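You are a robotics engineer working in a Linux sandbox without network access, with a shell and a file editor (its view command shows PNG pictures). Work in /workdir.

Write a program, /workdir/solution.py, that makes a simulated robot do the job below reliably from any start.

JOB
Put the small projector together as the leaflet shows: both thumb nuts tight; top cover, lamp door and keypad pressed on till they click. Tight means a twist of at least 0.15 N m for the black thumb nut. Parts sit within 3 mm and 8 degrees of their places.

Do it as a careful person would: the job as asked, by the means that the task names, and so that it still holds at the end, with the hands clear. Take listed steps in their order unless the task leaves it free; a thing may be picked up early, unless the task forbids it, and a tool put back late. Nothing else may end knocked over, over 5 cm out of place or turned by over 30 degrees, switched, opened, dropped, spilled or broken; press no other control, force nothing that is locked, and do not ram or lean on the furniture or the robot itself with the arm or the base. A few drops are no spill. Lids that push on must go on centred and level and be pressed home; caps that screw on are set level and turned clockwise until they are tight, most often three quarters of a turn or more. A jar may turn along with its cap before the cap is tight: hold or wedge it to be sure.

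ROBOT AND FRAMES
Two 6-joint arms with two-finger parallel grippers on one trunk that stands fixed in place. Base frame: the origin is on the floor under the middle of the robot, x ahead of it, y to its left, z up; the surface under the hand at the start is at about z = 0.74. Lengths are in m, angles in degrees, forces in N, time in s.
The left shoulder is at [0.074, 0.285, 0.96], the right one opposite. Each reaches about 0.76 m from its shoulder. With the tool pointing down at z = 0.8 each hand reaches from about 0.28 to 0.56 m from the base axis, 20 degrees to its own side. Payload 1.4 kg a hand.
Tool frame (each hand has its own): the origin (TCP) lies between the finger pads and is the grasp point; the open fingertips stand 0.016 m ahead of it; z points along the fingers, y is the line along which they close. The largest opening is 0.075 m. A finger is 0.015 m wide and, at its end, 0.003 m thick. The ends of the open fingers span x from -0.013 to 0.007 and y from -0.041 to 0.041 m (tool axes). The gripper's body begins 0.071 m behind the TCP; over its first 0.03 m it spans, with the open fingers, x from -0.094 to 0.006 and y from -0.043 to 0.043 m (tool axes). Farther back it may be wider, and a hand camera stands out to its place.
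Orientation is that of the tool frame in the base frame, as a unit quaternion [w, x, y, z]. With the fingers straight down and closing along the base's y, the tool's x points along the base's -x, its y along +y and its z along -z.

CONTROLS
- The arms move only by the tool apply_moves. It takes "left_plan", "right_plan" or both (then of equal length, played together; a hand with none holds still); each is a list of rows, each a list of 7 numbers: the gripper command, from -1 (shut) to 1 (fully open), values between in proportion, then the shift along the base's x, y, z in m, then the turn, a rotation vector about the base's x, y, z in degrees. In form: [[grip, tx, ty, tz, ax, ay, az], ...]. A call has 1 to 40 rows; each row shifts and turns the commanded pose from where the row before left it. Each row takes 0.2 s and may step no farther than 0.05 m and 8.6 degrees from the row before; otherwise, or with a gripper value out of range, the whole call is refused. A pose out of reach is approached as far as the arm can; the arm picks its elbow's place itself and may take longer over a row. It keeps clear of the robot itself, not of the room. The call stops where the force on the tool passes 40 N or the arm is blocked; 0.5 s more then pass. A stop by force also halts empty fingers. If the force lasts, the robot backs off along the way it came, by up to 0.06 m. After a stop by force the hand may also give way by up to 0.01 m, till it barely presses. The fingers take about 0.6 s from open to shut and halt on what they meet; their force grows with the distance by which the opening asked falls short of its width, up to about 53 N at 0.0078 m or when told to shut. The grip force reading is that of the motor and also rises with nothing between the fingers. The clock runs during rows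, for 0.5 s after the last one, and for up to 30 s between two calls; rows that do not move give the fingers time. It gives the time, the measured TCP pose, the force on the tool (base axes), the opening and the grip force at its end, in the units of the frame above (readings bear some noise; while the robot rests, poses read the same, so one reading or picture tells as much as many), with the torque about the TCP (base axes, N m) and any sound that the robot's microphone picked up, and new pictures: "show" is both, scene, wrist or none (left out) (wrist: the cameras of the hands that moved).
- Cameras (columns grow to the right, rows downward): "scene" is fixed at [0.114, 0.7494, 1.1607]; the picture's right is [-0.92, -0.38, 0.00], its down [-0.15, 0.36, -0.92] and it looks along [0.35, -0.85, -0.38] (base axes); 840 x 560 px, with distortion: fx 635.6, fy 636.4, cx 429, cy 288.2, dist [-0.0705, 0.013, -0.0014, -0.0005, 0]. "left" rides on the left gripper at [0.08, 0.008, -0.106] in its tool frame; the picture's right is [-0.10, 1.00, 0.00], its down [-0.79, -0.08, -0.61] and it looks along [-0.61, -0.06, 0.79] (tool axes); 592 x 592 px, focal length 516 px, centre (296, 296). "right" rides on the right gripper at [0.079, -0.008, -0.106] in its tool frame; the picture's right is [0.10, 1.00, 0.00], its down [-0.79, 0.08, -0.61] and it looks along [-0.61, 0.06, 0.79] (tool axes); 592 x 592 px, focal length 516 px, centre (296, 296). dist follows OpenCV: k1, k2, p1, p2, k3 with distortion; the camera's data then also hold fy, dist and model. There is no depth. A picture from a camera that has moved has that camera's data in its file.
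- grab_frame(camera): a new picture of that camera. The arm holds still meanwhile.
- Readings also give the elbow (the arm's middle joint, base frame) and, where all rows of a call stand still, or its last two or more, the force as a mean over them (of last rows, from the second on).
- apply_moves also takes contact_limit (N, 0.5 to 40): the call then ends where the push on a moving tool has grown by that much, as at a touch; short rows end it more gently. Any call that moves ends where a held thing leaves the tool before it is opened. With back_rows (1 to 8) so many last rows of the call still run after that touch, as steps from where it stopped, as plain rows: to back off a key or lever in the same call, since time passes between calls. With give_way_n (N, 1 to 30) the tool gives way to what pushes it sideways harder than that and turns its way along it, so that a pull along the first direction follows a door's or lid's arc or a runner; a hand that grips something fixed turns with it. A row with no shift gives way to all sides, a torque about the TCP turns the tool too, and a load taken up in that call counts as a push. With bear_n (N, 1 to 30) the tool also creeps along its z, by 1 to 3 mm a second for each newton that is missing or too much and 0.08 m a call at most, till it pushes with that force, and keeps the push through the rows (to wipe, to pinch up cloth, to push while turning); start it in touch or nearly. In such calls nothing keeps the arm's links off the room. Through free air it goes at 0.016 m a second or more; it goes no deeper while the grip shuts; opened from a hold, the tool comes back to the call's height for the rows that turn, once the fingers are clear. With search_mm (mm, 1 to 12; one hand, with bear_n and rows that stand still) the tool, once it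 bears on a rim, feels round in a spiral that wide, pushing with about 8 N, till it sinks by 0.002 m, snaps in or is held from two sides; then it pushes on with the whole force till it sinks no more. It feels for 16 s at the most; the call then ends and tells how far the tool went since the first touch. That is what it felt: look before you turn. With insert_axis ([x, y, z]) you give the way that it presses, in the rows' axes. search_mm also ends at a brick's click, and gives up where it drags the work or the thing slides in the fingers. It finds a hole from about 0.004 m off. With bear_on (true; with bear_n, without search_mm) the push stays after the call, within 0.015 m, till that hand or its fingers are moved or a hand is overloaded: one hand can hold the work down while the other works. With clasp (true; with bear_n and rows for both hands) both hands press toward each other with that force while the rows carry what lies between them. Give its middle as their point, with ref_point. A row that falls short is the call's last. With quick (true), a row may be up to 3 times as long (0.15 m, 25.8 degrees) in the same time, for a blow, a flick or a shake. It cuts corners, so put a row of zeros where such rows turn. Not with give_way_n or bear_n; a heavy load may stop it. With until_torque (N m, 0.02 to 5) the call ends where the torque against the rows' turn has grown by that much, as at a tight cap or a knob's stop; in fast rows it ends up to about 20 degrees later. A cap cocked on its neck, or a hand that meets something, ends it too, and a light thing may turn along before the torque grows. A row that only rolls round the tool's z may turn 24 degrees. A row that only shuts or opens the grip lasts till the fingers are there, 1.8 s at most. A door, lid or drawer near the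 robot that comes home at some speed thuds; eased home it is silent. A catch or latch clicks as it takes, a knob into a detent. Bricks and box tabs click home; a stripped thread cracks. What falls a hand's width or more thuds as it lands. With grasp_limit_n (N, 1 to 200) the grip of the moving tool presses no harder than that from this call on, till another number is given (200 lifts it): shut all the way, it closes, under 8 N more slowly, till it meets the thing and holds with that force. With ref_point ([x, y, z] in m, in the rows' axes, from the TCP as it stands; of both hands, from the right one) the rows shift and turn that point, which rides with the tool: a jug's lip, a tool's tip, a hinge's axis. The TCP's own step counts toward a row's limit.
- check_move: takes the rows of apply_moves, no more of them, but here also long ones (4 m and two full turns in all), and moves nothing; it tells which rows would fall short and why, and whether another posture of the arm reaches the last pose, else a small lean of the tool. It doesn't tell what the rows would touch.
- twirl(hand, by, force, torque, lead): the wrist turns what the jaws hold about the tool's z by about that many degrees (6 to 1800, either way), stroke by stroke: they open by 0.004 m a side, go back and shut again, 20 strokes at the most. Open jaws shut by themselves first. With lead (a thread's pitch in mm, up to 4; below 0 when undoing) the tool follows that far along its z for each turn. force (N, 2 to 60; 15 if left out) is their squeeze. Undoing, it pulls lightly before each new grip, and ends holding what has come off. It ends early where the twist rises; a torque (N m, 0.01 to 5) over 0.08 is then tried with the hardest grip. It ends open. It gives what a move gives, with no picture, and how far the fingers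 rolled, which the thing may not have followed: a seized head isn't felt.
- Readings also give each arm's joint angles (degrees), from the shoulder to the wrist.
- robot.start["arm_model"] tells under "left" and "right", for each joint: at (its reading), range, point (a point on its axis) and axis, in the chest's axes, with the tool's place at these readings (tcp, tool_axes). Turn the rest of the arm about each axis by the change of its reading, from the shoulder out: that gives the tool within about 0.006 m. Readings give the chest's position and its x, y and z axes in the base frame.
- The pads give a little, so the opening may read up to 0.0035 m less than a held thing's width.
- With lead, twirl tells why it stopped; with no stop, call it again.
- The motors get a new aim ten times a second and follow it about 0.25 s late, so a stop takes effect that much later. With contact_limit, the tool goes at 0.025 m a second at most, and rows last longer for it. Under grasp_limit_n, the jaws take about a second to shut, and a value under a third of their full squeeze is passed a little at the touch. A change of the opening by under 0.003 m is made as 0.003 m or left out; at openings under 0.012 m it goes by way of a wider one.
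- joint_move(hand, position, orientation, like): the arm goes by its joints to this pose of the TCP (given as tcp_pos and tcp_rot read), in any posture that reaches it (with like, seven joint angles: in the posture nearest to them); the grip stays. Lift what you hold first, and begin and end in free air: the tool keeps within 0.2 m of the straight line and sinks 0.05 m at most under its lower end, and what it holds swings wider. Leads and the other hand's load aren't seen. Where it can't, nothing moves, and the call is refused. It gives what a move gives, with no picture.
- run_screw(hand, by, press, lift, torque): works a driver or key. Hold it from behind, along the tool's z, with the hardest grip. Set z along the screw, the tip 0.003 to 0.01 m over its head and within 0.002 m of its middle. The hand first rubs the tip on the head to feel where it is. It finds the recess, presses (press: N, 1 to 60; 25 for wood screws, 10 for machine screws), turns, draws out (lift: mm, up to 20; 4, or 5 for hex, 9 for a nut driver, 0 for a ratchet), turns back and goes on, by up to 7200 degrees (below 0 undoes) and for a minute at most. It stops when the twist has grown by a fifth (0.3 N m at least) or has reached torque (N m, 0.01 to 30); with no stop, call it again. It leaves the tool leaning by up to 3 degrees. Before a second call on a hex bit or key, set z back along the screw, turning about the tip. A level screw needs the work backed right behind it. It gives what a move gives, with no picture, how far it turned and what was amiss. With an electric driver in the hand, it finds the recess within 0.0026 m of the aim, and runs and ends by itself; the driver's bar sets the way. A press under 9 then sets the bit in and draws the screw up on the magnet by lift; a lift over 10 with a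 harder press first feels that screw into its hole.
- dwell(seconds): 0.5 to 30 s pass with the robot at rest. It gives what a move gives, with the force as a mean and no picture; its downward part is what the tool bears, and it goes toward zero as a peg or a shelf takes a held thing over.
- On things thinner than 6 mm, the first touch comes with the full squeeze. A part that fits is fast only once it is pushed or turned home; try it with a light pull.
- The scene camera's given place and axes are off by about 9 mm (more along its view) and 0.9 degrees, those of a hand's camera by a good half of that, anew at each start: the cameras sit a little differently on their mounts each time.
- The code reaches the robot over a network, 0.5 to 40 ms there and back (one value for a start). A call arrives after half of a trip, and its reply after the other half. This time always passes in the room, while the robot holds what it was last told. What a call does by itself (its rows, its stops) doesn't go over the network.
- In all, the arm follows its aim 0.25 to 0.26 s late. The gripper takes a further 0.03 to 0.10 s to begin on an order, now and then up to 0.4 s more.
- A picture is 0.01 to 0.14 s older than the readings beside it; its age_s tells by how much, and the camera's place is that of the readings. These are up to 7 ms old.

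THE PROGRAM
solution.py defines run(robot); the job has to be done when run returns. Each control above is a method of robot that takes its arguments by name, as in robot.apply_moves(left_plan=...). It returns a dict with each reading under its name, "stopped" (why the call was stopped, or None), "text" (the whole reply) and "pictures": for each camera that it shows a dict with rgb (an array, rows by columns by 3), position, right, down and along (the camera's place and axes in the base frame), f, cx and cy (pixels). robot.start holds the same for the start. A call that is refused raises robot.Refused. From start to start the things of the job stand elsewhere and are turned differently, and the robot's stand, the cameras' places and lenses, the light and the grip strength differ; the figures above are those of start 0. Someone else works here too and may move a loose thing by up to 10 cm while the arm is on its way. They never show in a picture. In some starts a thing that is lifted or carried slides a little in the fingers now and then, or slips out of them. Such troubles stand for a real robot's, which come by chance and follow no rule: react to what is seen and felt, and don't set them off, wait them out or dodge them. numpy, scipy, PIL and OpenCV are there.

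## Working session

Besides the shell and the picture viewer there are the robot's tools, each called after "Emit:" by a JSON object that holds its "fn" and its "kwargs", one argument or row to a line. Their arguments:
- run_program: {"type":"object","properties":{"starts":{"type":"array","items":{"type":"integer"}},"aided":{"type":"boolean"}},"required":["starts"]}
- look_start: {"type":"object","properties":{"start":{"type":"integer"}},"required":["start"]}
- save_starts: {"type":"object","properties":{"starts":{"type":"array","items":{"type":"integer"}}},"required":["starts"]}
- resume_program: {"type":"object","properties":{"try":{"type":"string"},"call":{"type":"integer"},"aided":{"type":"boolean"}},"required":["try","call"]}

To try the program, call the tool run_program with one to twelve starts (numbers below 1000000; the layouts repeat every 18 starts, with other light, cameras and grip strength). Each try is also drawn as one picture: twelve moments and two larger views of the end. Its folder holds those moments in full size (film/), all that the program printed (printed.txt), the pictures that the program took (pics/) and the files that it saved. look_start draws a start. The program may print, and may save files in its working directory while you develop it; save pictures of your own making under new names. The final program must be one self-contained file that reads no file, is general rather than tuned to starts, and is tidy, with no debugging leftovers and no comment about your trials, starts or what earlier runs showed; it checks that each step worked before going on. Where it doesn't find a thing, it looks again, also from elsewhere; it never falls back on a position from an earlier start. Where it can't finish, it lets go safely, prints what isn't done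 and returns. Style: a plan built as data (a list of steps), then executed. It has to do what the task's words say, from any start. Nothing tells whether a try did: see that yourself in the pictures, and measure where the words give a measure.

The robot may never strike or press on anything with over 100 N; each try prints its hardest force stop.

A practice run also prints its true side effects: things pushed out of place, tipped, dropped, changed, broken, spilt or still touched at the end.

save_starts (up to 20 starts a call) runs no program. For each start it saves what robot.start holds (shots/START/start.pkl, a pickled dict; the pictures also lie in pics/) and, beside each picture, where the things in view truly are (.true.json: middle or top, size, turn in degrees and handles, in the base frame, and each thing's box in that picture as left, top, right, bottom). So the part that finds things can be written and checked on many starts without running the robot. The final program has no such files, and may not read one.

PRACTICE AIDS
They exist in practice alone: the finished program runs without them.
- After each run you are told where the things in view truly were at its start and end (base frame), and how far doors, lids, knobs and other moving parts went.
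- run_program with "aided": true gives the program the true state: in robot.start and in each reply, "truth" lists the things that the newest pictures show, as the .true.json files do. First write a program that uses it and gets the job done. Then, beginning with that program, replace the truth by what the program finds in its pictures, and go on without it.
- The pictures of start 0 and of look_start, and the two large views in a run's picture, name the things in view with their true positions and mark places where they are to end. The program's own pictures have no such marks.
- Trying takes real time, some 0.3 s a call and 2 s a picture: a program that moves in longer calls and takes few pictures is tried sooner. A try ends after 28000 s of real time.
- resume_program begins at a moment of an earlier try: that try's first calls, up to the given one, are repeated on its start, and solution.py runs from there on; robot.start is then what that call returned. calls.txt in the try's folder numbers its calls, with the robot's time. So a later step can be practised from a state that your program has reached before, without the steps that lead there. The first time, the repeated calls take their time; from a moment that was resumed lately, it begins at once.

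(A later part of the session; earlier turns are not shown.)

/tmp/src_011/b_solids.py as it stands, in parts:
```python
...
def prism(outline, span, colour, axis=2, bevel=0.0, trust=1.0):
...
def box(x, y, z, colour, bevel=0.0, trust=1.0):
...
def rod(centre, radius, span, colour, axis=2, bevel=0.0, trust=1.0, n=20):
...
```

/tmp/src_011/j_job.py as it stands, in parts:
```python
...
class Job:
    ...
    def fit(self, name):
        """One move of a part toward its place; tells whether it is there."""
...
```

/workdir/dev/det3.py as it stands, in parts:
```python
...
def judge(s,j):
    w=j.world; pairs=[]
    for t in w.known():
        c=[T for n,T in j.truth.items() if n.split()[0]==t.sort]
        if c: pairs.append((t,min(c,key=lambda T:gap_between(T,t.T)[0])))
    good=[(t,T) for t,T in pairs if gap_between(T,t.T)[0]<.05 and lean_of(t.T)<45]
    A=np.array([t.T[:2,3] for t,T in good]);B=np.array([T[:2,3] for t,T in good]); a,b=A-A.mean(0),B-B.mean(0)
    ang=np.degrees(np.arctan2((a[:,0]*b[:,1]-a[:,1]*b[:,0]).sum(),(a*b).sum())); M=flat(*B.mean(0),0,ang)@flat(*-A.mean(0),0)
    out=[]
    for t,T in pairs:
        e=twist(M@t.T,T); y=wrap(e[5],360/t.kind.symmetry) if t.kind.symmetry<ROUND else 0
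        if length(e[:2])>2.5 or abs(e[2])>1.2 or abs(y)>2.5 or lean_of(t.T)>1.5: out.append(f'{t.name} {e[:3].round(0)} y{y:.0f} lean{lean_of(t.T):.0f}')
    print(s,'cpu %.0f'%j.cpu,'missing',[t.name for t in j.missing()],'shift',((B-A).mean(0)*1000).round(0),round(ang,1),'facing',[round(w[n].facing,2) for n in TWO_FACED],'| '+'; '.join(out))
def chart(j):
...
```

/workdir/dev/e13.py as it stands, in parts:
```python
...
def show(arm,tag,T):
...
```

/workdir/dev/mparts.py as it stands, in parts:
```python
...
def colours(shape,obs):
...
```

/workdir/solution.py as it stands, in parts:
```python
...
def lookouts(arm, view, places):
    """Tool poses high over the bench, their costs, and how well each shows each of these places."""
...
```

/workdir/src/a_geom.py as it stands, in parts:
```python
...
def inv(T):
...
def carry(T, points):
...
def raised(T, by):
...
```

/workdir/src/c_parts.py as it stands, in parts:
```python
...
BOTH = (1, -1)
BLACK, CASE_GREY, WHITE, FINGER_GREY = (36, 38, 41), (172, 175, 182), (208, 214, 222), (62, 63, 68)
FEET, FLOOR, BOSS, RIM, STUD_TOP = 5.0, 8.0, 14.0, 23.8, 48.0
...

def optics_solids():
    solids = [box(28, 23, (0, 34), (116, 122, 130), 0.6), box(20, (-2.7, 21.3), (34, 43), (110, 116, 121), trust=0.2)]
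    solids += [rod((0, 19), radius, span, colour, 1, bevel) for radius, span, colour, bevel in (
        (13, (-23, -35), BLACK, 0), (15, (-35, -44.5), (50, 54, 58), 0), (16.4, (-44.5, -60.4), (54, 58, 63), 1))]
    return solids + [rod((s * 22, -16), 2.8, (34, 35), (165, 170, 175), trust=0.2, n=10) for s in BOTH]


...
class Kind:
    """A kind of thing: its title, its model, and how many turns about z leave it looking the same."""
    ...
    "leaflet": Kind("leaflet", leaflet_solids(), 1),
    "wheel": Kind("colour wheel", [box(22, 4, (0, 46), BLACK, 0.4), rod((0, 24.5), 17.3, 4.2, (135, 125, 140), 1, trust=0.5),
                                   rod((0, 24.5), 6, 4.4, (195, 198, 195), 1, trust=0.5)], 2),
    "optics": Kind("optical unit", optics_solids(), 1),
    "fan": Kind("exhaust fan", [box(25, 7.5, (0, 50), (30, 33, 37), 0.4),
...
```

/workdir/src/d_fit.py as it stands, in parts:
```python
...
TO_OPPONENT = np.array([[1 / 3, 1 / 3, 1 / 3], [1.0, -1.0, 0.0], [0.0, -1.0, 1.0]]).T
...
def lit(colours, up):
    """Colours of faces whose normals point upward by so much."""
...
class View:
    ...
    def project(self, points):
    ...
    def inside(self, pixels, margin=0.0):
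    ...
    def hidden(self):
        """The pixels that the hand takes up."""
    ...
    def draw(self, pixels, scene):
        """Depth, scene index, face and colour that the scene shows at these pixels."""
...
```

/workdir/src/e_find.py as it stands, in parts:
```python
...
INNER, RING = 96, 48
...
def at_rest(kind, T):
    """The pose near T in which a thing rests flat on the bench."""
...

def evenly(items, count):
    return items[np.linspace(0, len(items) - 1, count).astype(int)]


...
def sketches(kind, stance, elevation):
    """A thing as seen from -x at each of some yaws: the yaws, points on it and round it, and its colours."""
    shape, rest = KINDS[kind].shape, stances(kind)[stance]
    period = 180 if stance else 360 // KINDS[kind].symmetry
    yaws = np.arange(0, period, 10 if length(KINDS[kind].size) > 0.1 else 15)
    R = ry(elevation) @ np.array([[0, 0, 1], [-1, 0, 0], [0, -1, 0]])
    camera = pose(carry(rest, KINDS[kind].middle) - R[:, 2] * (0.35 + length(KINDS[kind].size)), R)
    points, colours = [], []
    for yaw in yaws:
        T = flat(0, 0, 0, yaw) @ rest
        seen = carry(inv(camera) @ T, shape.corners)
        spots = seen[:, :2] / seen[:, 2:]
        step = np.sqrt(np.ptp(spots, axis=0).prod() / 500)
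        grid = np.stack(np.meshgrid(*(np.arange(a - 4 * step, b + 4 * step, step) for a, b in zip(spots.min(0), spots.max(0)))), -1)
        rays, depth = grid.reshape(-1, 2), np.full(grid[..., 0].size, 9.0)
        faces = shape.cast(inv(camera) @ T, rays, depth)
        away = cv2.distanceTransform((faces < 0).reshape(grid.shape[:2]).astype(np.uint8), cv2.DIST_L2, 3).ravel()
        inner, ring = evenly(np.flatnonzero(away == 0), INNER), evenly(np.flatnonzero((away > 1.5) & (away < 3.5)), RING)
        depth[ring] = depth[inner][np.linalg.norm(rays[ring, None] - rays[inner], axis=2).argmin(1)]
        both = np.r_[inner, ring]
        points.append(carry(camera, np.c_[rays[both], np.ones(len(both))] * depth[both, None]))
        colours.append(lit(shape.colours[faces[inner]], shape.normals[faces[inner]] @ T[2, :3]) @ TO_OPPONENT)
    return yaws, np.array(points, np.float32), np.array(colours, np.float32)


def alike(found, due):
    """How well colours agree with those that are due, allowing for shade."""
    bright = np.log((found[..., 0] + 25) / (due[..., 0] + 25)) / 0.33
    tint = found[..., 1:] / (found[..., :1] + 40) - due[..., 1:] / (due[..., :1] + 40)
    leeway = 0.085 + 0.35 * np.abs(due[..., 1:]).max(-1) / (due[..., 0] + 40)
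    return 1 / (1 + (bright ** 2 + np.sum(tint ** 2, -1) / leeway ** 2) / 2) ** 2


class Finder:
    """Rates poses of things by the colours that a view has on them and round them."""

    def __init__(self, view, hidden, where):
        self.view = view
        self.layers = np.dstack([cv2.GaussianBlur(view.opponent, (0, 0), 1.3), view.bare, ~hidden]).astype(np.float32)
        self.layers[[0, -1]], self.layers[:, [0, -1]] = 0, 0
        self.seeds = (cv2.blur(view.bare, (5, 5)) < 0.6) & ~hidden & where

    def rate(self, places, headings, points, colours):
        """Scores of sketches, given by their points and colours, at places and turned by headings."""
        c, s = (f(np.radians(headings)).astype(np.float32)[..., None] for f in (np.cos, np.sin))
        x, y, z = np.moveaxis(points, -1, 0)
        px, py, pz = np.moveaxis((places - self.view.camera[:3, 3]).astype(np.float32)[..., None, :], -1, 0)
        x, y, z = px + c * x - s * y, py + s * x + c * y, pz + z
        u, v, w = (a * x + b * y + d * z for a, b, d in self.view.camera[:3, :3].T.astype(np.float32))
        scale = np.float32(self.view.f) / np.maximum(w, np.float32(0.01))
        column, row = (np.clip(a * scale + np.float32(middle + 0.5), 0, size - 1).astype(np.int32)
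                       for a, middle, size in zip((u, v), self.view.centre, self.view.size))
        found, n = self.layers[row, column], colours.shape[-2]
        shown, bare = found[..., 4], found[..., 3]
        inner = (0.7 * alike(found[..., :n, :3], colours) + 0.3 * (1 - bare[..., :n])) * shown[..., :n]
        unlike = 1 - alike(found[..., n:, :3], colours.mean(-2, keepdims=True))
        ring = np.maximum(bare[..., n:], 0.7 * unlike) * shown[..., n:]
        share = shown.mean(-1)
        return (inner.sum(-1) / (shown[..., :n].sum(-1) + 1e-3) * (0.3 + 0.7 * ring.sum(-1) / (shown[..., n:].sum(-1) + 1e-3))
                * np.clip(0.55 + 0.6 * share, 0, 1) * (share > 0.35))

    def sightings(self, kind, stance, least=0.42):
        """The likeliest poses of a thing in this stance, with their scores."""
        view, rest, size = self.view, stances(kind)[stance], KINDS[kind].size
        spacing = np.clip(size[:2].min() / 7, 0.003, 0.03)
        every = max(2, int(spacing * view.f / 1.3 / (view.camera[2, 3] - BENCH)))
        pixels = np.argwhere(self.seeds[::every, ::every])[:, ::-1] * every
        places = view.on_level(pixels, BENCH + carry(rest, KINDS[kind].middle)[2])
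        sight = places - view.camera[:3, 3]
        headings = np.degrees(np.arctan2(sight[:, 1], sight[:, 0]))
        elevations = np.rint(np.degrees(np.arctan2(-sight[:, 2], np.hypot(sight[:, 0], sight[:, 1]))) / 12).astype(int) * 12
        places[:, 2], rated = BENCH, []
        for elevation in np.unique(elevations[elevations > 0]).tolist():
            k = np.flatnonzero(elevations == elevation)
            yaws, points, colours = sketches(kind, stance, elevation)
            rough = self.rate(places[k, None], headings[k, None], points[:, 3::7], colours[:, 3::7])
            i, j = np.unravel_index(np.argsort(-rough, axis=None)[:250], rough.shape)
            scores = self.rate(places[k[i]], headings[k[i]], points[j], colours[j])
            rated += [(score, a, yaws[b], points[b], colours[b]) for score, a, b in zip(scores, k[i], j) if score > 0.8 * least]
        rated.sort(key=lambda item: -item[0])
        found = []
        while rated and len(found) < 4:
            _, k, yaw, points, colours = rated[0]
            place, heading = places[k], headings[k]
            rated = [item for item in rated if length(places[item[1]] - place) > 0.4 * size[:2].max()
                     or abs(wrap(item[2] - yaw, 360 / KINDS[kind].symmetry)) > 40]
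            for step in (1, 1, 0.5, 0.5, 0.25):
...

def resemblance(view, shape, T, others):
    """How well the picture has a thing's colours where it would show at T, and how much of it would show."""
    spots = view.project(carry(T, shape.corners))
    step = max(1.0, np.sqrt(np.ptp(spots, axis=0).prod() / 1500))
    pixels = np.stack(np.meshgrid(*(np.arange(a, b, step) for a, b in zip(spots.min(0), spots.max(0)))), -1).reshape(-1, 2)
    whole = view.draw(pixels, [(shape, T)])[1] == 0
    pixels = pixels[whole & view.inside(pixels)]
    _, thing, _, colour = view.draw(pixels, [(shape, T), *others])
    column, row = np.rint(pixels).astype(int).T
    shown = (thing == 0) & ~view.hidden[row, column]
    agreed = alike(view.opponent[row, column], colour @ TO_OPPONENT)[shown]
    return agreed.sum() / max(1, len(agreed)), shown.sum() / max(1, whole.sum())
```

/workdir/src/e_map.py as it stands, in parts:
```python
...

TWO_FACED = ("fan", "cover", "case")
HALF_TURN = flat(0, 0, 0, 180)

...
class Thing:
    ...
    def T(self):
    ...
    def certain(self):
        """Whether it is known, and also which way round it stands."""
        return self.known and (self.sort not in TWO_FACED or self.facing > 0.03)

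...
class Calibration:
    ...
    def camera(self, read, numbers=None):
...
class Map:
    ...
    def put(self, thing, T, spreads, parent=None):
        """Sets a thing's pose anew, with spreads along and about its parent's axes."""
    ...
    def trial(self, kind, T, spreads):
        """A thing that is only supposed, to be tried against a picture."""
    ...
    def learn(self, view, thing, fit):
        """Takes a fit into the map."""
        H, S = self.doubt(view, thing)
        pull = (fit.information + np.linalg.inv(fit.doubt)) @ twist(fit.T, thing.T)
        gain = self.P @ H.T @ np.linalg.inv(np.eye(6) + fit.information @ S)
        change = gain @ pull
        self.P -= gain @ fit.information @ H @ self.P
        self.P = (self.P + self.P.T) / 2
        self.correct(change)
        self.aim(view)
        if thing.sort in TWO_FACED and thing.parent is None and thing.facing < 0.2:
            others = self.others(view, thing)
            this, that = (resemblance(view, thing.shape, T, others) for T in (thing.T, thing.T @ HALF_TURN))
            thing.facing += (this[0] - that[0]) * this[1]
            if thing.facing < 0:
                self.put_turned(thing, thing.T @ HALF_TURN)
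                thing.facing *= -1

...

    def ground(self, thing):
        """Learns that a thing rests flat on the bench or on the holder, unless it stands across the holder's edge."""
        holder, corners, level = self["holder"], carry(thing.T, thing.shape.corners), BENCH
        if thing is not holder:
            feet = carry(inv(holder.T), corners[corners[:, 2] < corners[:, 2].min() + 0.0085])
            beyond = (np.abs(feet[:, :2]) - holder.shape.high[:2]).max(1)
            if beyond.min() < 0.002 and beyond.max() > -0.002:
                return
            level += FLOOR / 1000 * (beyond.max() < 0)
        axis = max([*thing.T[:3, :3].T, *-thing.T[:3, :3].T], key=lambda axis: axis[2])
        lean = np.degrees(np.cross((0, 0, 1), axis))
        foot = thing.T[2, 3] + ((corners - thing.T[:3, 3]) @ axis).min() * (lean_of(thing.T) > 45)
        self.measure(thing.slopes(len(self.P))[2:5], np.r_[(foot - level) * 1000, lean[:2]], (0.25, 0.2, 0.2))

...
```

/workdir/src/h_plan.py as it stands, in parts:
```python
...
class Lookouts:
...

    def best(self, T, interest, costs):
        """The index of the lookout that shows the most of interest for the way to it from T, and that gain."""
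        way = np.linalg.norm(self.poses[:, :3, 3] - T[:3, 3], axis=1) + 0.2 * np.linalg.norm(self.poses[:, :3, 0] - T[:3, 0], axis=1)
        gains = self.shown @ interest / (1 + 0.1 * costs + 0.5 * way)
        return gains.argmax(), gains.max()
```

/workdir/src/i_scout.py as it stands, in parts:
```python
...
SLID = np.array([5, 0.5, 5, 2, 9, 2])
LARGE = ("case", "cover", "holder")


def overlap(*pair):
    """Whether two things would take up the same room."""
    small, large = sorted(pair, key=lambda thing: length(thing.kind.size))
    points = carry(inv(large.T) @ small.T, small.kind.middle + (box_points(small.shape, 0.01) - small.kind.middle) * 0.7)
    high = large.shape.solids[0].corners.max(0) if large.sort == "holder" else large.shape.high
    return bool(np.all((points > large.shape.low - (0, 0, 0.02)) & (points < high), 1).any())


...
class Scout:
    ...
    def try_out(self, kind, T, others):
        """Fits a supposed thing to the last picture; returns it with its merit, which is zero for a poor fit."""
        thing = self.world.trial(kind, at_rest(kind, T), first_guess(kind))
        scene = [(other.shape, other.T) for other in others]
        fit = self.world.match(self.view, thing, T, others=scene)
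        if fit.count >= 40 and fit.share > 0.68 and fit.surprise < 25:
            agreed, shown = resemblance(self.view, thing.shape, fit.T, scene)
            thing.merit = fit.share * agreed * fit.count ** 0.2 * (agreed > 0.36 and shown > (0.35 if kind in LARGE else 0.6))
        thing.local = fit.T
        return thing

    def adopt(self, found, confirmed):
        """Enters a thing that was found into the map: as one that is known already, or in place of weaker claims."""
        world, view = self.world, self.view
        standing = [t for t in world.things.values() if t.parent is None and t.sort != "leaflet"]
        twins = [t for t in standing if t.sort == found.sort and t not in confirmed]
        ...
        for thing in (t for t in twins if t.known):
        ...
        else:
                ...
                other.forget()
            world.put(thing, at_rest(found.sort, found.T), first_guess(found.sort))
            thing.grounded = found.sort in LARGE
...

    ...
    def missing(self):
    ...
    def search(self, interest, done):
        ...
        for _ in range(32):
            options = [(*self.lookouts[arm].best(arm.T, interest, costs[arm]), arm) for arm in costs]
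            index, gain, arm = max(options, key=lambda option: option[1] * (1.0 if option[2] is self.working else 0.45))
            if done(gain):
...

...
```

View /workdir/v/s.jpg

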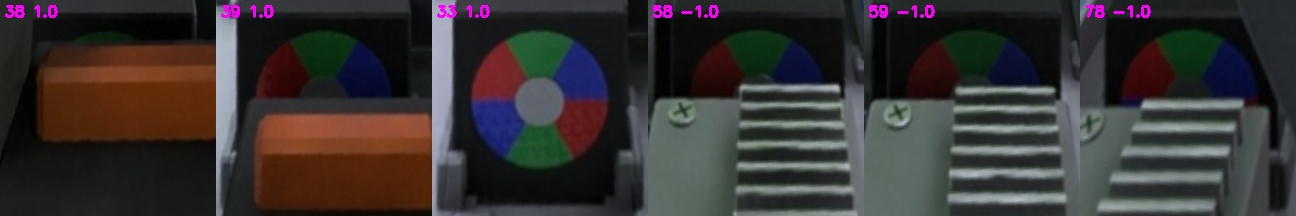

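```bash
cd /workdir; python - <<'P'
p='/workdir/src/c_parts.py'; s=open(p).read()
a=s.index('    "wheel": Kind("colour wheel"'); b=s.index('    "optics": Kind(')
s=s[:a]+'    "wheel": Kind("colour wheel", wheel_solids(), 2),\n'+s[b:]
s=s.replace('''def optics_solids():''','''def wheel_solids():
    solids = [box(22, 4, (0, 46), BLACK, 0.4), rod((0, 25), 6, 4.2, (185, 188, 188), 1, trust=0.4)]
    for k, colour in enumerate([(95, 95, 195), (80, 160, 100), (190, 95, 95)] * 2):
        arc = np.radians(60 * k + np.arange(0, 61, 15))
        for s in BOTH:
            sector = [(0, 25), *np.c_[-s * 17 * np.cos(arc), 25 + 17 * np.sin(arc)]]
            solids.append(prism(sector, (s * 3.5, s * 4.1), colour, 1, trust=0.4))
    return solids


def optics_solids():''')
open(p,'w').write(s)

p='/workdir/src/e_find.py'; s=open(p).read()
a=s.index('def alike(found'); b=s.index('    def sightings')
s=s[:a]+'''class Finder:
    """Rates poses of things by the colours that a view has on them and round them."""

    def __init__(self, view, hidden, where):
        self.view = view
        shown = ~hidden
        shown[[0, -1]], shown[:, [0, -1]] = False, False
        self.layers = np.array([*shades(cv2.GaussianBlur(view.rgb, (0, 0), 1.3))[:3], view.bare, shown], np.float32).reshape(5, -1)
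        self.seeds = (cv2.blur(view.bare, (5, 5)) < 0.6) & shown & where

    def rate(self, places, headings, points, colours):
        """Scores of sketches, given by their points and shades, at places and turned by headings."""
        c, s = (f(np.radians(headings)).astype(np.float32)[..., None] for f in (np.cos, np.sin))
        x, y, z = points
        px, py, pz = np.moveaxis((places - self.view.camera[:3, 3]).astype(np.float32)[..., None, :], -1, 0)
        x, y, z = px + c * x - s * y, py + s * x + c * y, pz + z
        u, v, w = (a * x + b * y + d * z for a, b, d in self.view.camera[:3, :3].T.astype(np.float32))
        scale = np.float32(self.view.f) / np.maximum(w, np.float32(0.01))
        column, row = (np.clip(a * scale + np.float32(middle + 0.5), 0, size - 1).astype(np.int32)
                       for a, middle, size in zip((u, v), self.view.centre, self.view.size))
        *found, bare, shown = self.layers.take(row * self.view.size[0] + column, 1)
        agreed, n = alike(found, colours), round(x.shape[-1] * INNER / (INNER + RING))
        inner = ((0.7 * agreed + 0.3 * (1 - bare)) * shown)[..., :n].sum(-1) / (shown[..., :n].sum(-1) + 1e-3)
        ring = (np.maximum(bare, 0.7 * (1 - agreed)) * shown)[..., n:].sum(-1) / (shown[..., n:].sum(-1) + 1e-3)
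        share = shown.mean(-1)
        return inner * (0.3 + 0.7 * ring) * np.clip(0.55 + 0.6 * share, 0, 1) * (share > 0.35)

'''+s[b:]
s=s.replace('''def evenly(items, count):''','''def shades(rgb):
    """Colours as a brightness, two tints, and the leeway of the tints."""
    r, g, b = np.moveaxis(rgb, -1, 0)
    light = (r + g + b) / 3
    red, blue = (r - g) / (light + 40), (b - g) / (light + 40)
    return np.array([np.log(light + 25), red, blue, 0.085 + 0.35 * np.maximum(np.abs(red), np.abs(blue))])


def alike(found, due):
    """How well shades agree with those that are due."""
    off = ((found[0] - due[0]) / 0.33) ** 2 + ((found[1] - due[1]) ** 2 + (found[2] - due[2]) ** 2) / due[3] ** 2
    return 1 / (1 + off / 2) ** 2


def evenly(items, count):''')
s=s.replace('''        depth[ring] = depth[inner][np.linalg.norm(rays[ring, None] - rays[inner], axis=2).argmin(1)]
        both = np.r_[inner, ring]
        points.append(carry(camera, np.c_[rays[both], np.ones(len(both))] * depth[both, None]))
        colours.append(lit(shape.colours[faces[inner]], shape.normals[faces[inner]] @ T[2, :3]) @ TO_OPPONENT)
    return yaws, np.array(points, np.float32), np.array(colours, np.float32)
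''','''        nearest = np.r_[inner, inner[np.linalg.norm(rays[ring, None] - rays[inner], axis=2).argmin(1)]]
        points.append(carry(camera, np.c_[rays[np.r_[inner, ring]], np.ones(len(nearest))] * depth[nearest, None]))
        colours.append(lit(shape.colours[faces[nearest]], shape.normals[faces[nearest]] @ T[2, :3]))
    return yaws, np.moveaxis(points, -1, 0).astype(np.float32), shades(np.array(colours)).astype(np.float32)
''').replace("points on it and round it, and its colours.","points on it and round it, and its shades.")
s=s.replace("points[:, 3::7], colours[:, 3::7])","points[..., 4::8], colours[..., 4::8])").replace("points[j], colours[j])","points[:, j], colours[:, j])").replace("points[b], colours[b])","points[:, b], colours[:, b])")
a=s.index('def resemblance')
s=s[:a]+'''def pixels_over(view, shape, T):
    """A grid of pixels over a thing, also beyond the picture, and which of them the hand leaves free."""
    spots = view.project(carry(T, shape.corners))
    step = max(1.0, np.sqrt(np.ptp(spots, axis=0).prod() / 2500))
    pixels = np.stack(np.meshgrid(*(np.arange(a, b, step) for a, b in zip(spots.min(0), spots.max(0)))), -1).reshape(-1, 2)
    column, row = np.clip(np.rint(pixels), 0, np.array(view.size) - 1).astype(int).T
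    return pixels, view.inside(pixels) & ~view.hidden[row, column], shades(view.rgb[row, column]), step


def resemblance(view, shape, T, others):
    """How well the picture has a thing's colours where it would show at T, and how much of it would show."""
    pixels, free, found, _ = pixels_over(view, shape, T)
    _, thing, _, colour = view.draw(pixels, [(shape, T), *others])
    agreed = alike(found, shades(colour))[free & (thing == 0)]
    return agreed.sum() / max(1, len(agreed)), len(agreed) / max(1, np.sum(view.draw(pixels, [(shape, T)])[1] == 0))


def preference(view, shape, A, B, others):
    """How clearly the picture favours a thing's pose A over B, judged where the two would look different."""
    pixels, free, found, step = pixels_over(view, shape, A)
    (_, one, _, first), (_, other, _, second) = (view.draw(pixels, [(shape, T), *others]) for T in (A, B))
    telling = free & (one <= 0) & (other <= 0) & (np.abs(first - second).max(1) > 45)
    return np.sum((alike(found, shades(first)) - alike(found, shades(second)))[telling]) / (telling.sum() + 120 / step ** 2)
'''
open(p,'w').write(s)

p='/workdir/src/e_map.py'; s=open(p).read()
s=s.replace('''thing.facing < 0.2:
            others = self.others(view, thing)
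            this, that = (resemblance(view, thing.shape, T, others) for T in (thing.T, thing.T @ HALF_TURN))
            thing.facing += (this[0] - that[0]) * this[1]
''','''thing.facing < 1.5:
            thing.facing += preference(view, thing.shape, thing.T, thing.T @ HALF_TURN, self.others(view, thing))
''').replace("self.facing > 0.03","self.facing > 0.25")
s=s.replace('''    def ground(self, thing):''','''    def resting(self, kind, T):
        """The pose near T in which a thing rests flat on the bench, or on the holder."""
        rest, holder = at_rest(kind, T), self["holder"]
        on_holder = kind != "holder" and holder.known and np.all(np.abs(carry(inv(holder.T), rest[:3, 3]))[:2] < holder.shape.high[:2])
        return raised(rest, FLOOR / 1000 * (on_holder and kind not in LARGE))

    def ground(self, thing):''').replace('on_holder = kind != "holder" and holder.known','on_holder = holder.known').replace('TWO_FACED = ("fan", "cover", "case")','TWO_FACED = ("fan", "cover", "case")\nLARGE = ("case", "cover", "holder")')
open(p,'w').write(s)

p='/workdir/src/i_scout.py'; s=open(p).read()
s=s.replace('LARGE = ("case", "cover", "holder")\n','')
s=s.replace('''    high = large.shape.solids[0].corners.max(0) if large.sort == "holder" else large.shape.high
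    return bool(np.all((points > large.shape.low - (0, 0, 0.02)) & (points < high), 1).any())
''','''    inside = np.all((points > large.shape.low - (0, 0, 0.02)) & (points < large.shape.high), 1)
    return inside.any() and (large.sort != "holder" or small.sort in LARGE)
''')
s=s.replace("self.world.trial(kind, at_rest(kind, T)","self.world.trial(kind, self.world.resting(kind, T)").replace("world.put(thing, at_rest(found.sort, found.T)","world.put(thing, world.resting(found.sort, found.T)")
s=s.replace('''            thing.merit = fit.share * agreed * fit.count ** 0.2 * (agreed > 0.36 and shown > (0.35 if kind in LARGE else 0.6))
''','''            merit = fit.share * agreed * fit.count ** 0.2
            thing.merit = merit * (merit > 1.05 and shown > (0.35 if kind in LARGE else 0.6))
''')
s=s.replace('''            options = [(*self.lookouts[arm].best(arm.T, interest, costs[arm]), arm) for arm in costs]
''','''            puzzling = [thing for thing in self.missing() if thing.known]
            options = [(*self.lookouts[arm].best(arm.T, interest, puzzling, costs[arm]), arm) for arm in costs]
''')
open(p,'w').write(s)
p='/workdir/src/h_plan.py'; s=open(p).read()
a=s.index('    def best(self, T, interest')
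s=s[:a]+'''    def best(self, T, interest, puzzling, costs):
        """The index of the lookout that shows the most for the way to it from T, and that gain.

        Puzzling things, of which it is not known which way they face, should be seen from that side."""
        gains = self.shown @ interest
        for thing in puzzling:
            sight = thing.middle - (self.poses @ self.to_camera)[:, :3, 3]
            side = np.abs(sight @ thing.T[:3, 1]) / np.linalg.norm(sight, axis=1)
            gains += 40 * side ** 2 * self.shown[:, np.linalg.norm(self.places - thing.middle, axis=1).argmin()]
        way = np.linalg.norm(self.poses[:, :3, 3] - T[:3, 3], axis=1) + 0.2 * np.linalg.norm(self.poses[:, :3, 0] - T[:3, 0], axis=1)
        gains /= 1 + 0.1 * costs + 0.5 * way
        return gains.argmax(), gains.max()
'''
open(p,'w').write(s)
P
sed -i 's/\[round(w\[n\].facing,2) for n in TWO_FACED\]/[round(float(w[n].facing),2) for n in TWO_FACED]/' dev/det3.py
export OMP_NUM_THREADS=1 OPENBLAS_NUM_THREADS=1; python dev/det3.py 1 3 6 8 > /tmp/o1 2>&1 & python dev/det3.py 9 13 14 16 > /tmp/o2 2>&1; wait; cat /tmp/o1 /tmp/o2; python -c "
import cv2,numpy as np
i=[cv2.imread(f'v/chart{s}.png') for s in (1,3,6,8,9,13,14,16)]; cv2.imwrite('v/s.jpg',np.vstack([np.hstack(i[:4]),np.hstack(i[4:])]))"
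```

```text
1 cpu 33 missing ['case', 'cover', 'fan', 'filter'] shift [6. 8.] 0.9 facing [0.07, 0.0, 0.0] | lamp [ 1. -3. -0.] y-0 lean0; blower [-0. -3.  0.] y-0 lean0; mains [ 2. -2.  0.] y-1 lean0; video [-1.  3. -0.] y0 lean0
3 cpu 31 missing [] shift [10.  0.] -0.4 facing [0.55, 0.46, 0.32] | blower [ 1. -2. -0.] y-0 lean0; mains [ 2. -2. -0.] y-0 lean0
6 cpu 26 missing [] shift [12.  5.] 0.3 facing [1.7, 1.63, 1.35] | fan [ 21. -13.   8.] y-70 lean90
8 cpu 28 missing ['fan'] shift [ -0. -14.] -2.5 facing [0.0, 1.87, 0.67] | fan [-0. -0.  0.] y180 lean0; ballast [ 2. -3. -0.] y-1 lean0; mains [ 1. -3.  0.] y-1 lean0
9 cpu 34 missing ['fan', 'filter'] shift [-7.  0.] -0.2 facing [0.0, 1.68, 0.91] | wheel [-122.  592.   -8.] y30 lean0; fan [-1.  0.  0.] y-180 lean0; ballast [-2.  0.  3.] y1 lean8
13 cpu 27 missing [] shift [-2. -3.] -0.4 facing [0.53, 0.86, 0.89] | blower [ 0. -3.  0.] y0 lean0
14 cpu 28 missing ['fan', 'lamp'] shift [-2. 14.] 1.3 facing [0.22, 0.79, 0.86] | 
16 cpu 28 missing ['case'] shift [13. -1.] -0.7 facing [1.63, 0.6, 0.0] | speaker [-1. -2.  0.] y0 lean0
```

View /workdir/v/s.jpg

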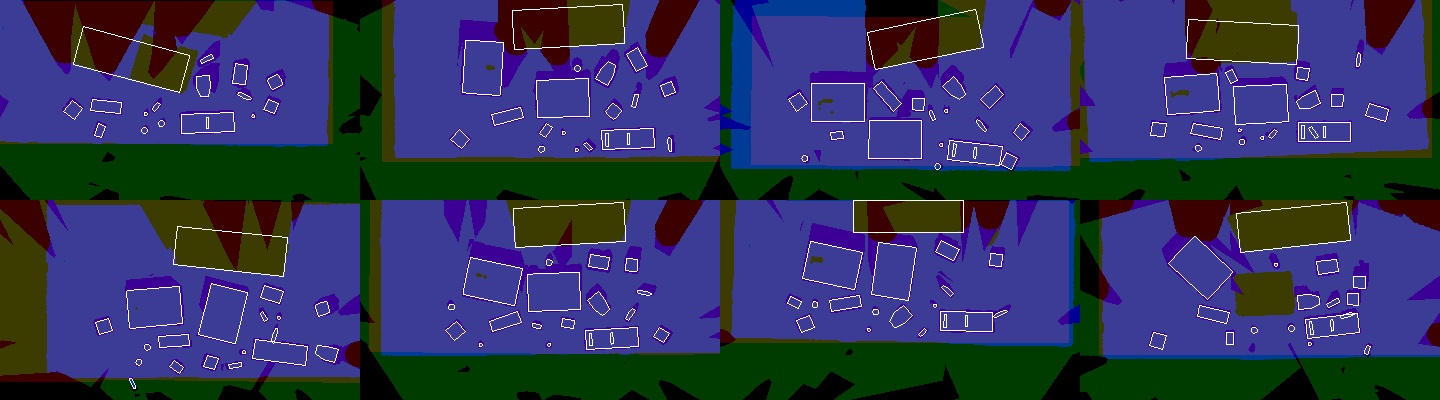

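```bash
cd /workdir; ls; wc -l src/*.py dev/*.py; cat mk.sh mkr.sh
```

```text
case_fit.pkl
case_fit2.pkl
crop.py
d0
d1
dev
err.pkl
kin0.py
layouts.txt
mk.sh
mkr.sh
mont.py
pics
runs
shots
shots0.pkl
shots1.pkl
shots6.pkl
shots8.pkl
solution.py
src
start0
t.py
v
   147 src/a_geom.py
    99 src/b_solids.py
   184 src/c_parts.py
   251 src/d_fit.py
   153 src/e_find.py
   285 src/e_map.py
   149 src/f_room.py
   211 src/g_arm.py
   308 src/h_plan.py
   176 src/i_scout.py
   276 src/j_job.py
    20 dev/aid.py
    51 dev/aided.py
     3 dev/all.py
    41 dev/base.py
    12 dev/cr.py
    24 dev/det1.py
    10 dev/det2.py
    39 dev/det3.py
    16 dev/det4.py
    37 dev/dry.py
    11 dev/e1.py
    35 dev/e10.py
    48 dev/e11.py
    58 dev/e12.py
    34 dev/e13.py
    22 dev/e14.py
    47 dev/e2.py
    34 dev/e3.py
    23 dev/e4.py
    35 dev/e5.py
    41 dev/e6.py
    59 dev/e7.py
     7 dev/e8.py
    18 dev/e9.py
    17 dev/err1.py
    30 dev/err2.py
     9 dev/lag.py
    21 dev/lay.py
    31 dev/mcase.py
    34 dev/mcase2.py
    32 dev/mfinger.py
    86 dev/mparts.py
    16 dev/mv0.py
    38 dev/mv1.py
    14 dev/show.py
     7 dev/sv.py
    14 dev/t_mount.py
    70 dev/trace.py
    57 dev/vis.py
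  3440 total
#!/bin/sh
cd /workdir; cat src/*.py "$@" > solution.py; python -c "import ast;ast.parse(open('solution.py').read())"
#!/bin/sh
# mkr.sh run state files... : build with an embedded state; prints the call to resume from
cd /workdir; R=$(ls -d runs/$(printf %03d $1)_*); S=$R/state$2.pkl; shift; shift
python - $S $R <<'P'
import sys,base64,zlib,pickle
b=open(sys.argv[1],'rb').read(); t=pickle.loads(b)['t']
open('/tmp/blob.py','w').write(f"\nimport base64,zlib\nBLOB=zlib.decompress(base64.b64decode({base64.b64encode(zlib.compress(b))!r}))\n")
L=[l.split() for l in open(sys.argv[2]+'/calls.txt')]; print(sys.argv[2],'t',t,[l for l in L if abs(float(l[1])-t)<0.7])
P
./mk.sh /tmp/blob.py "$@"
```

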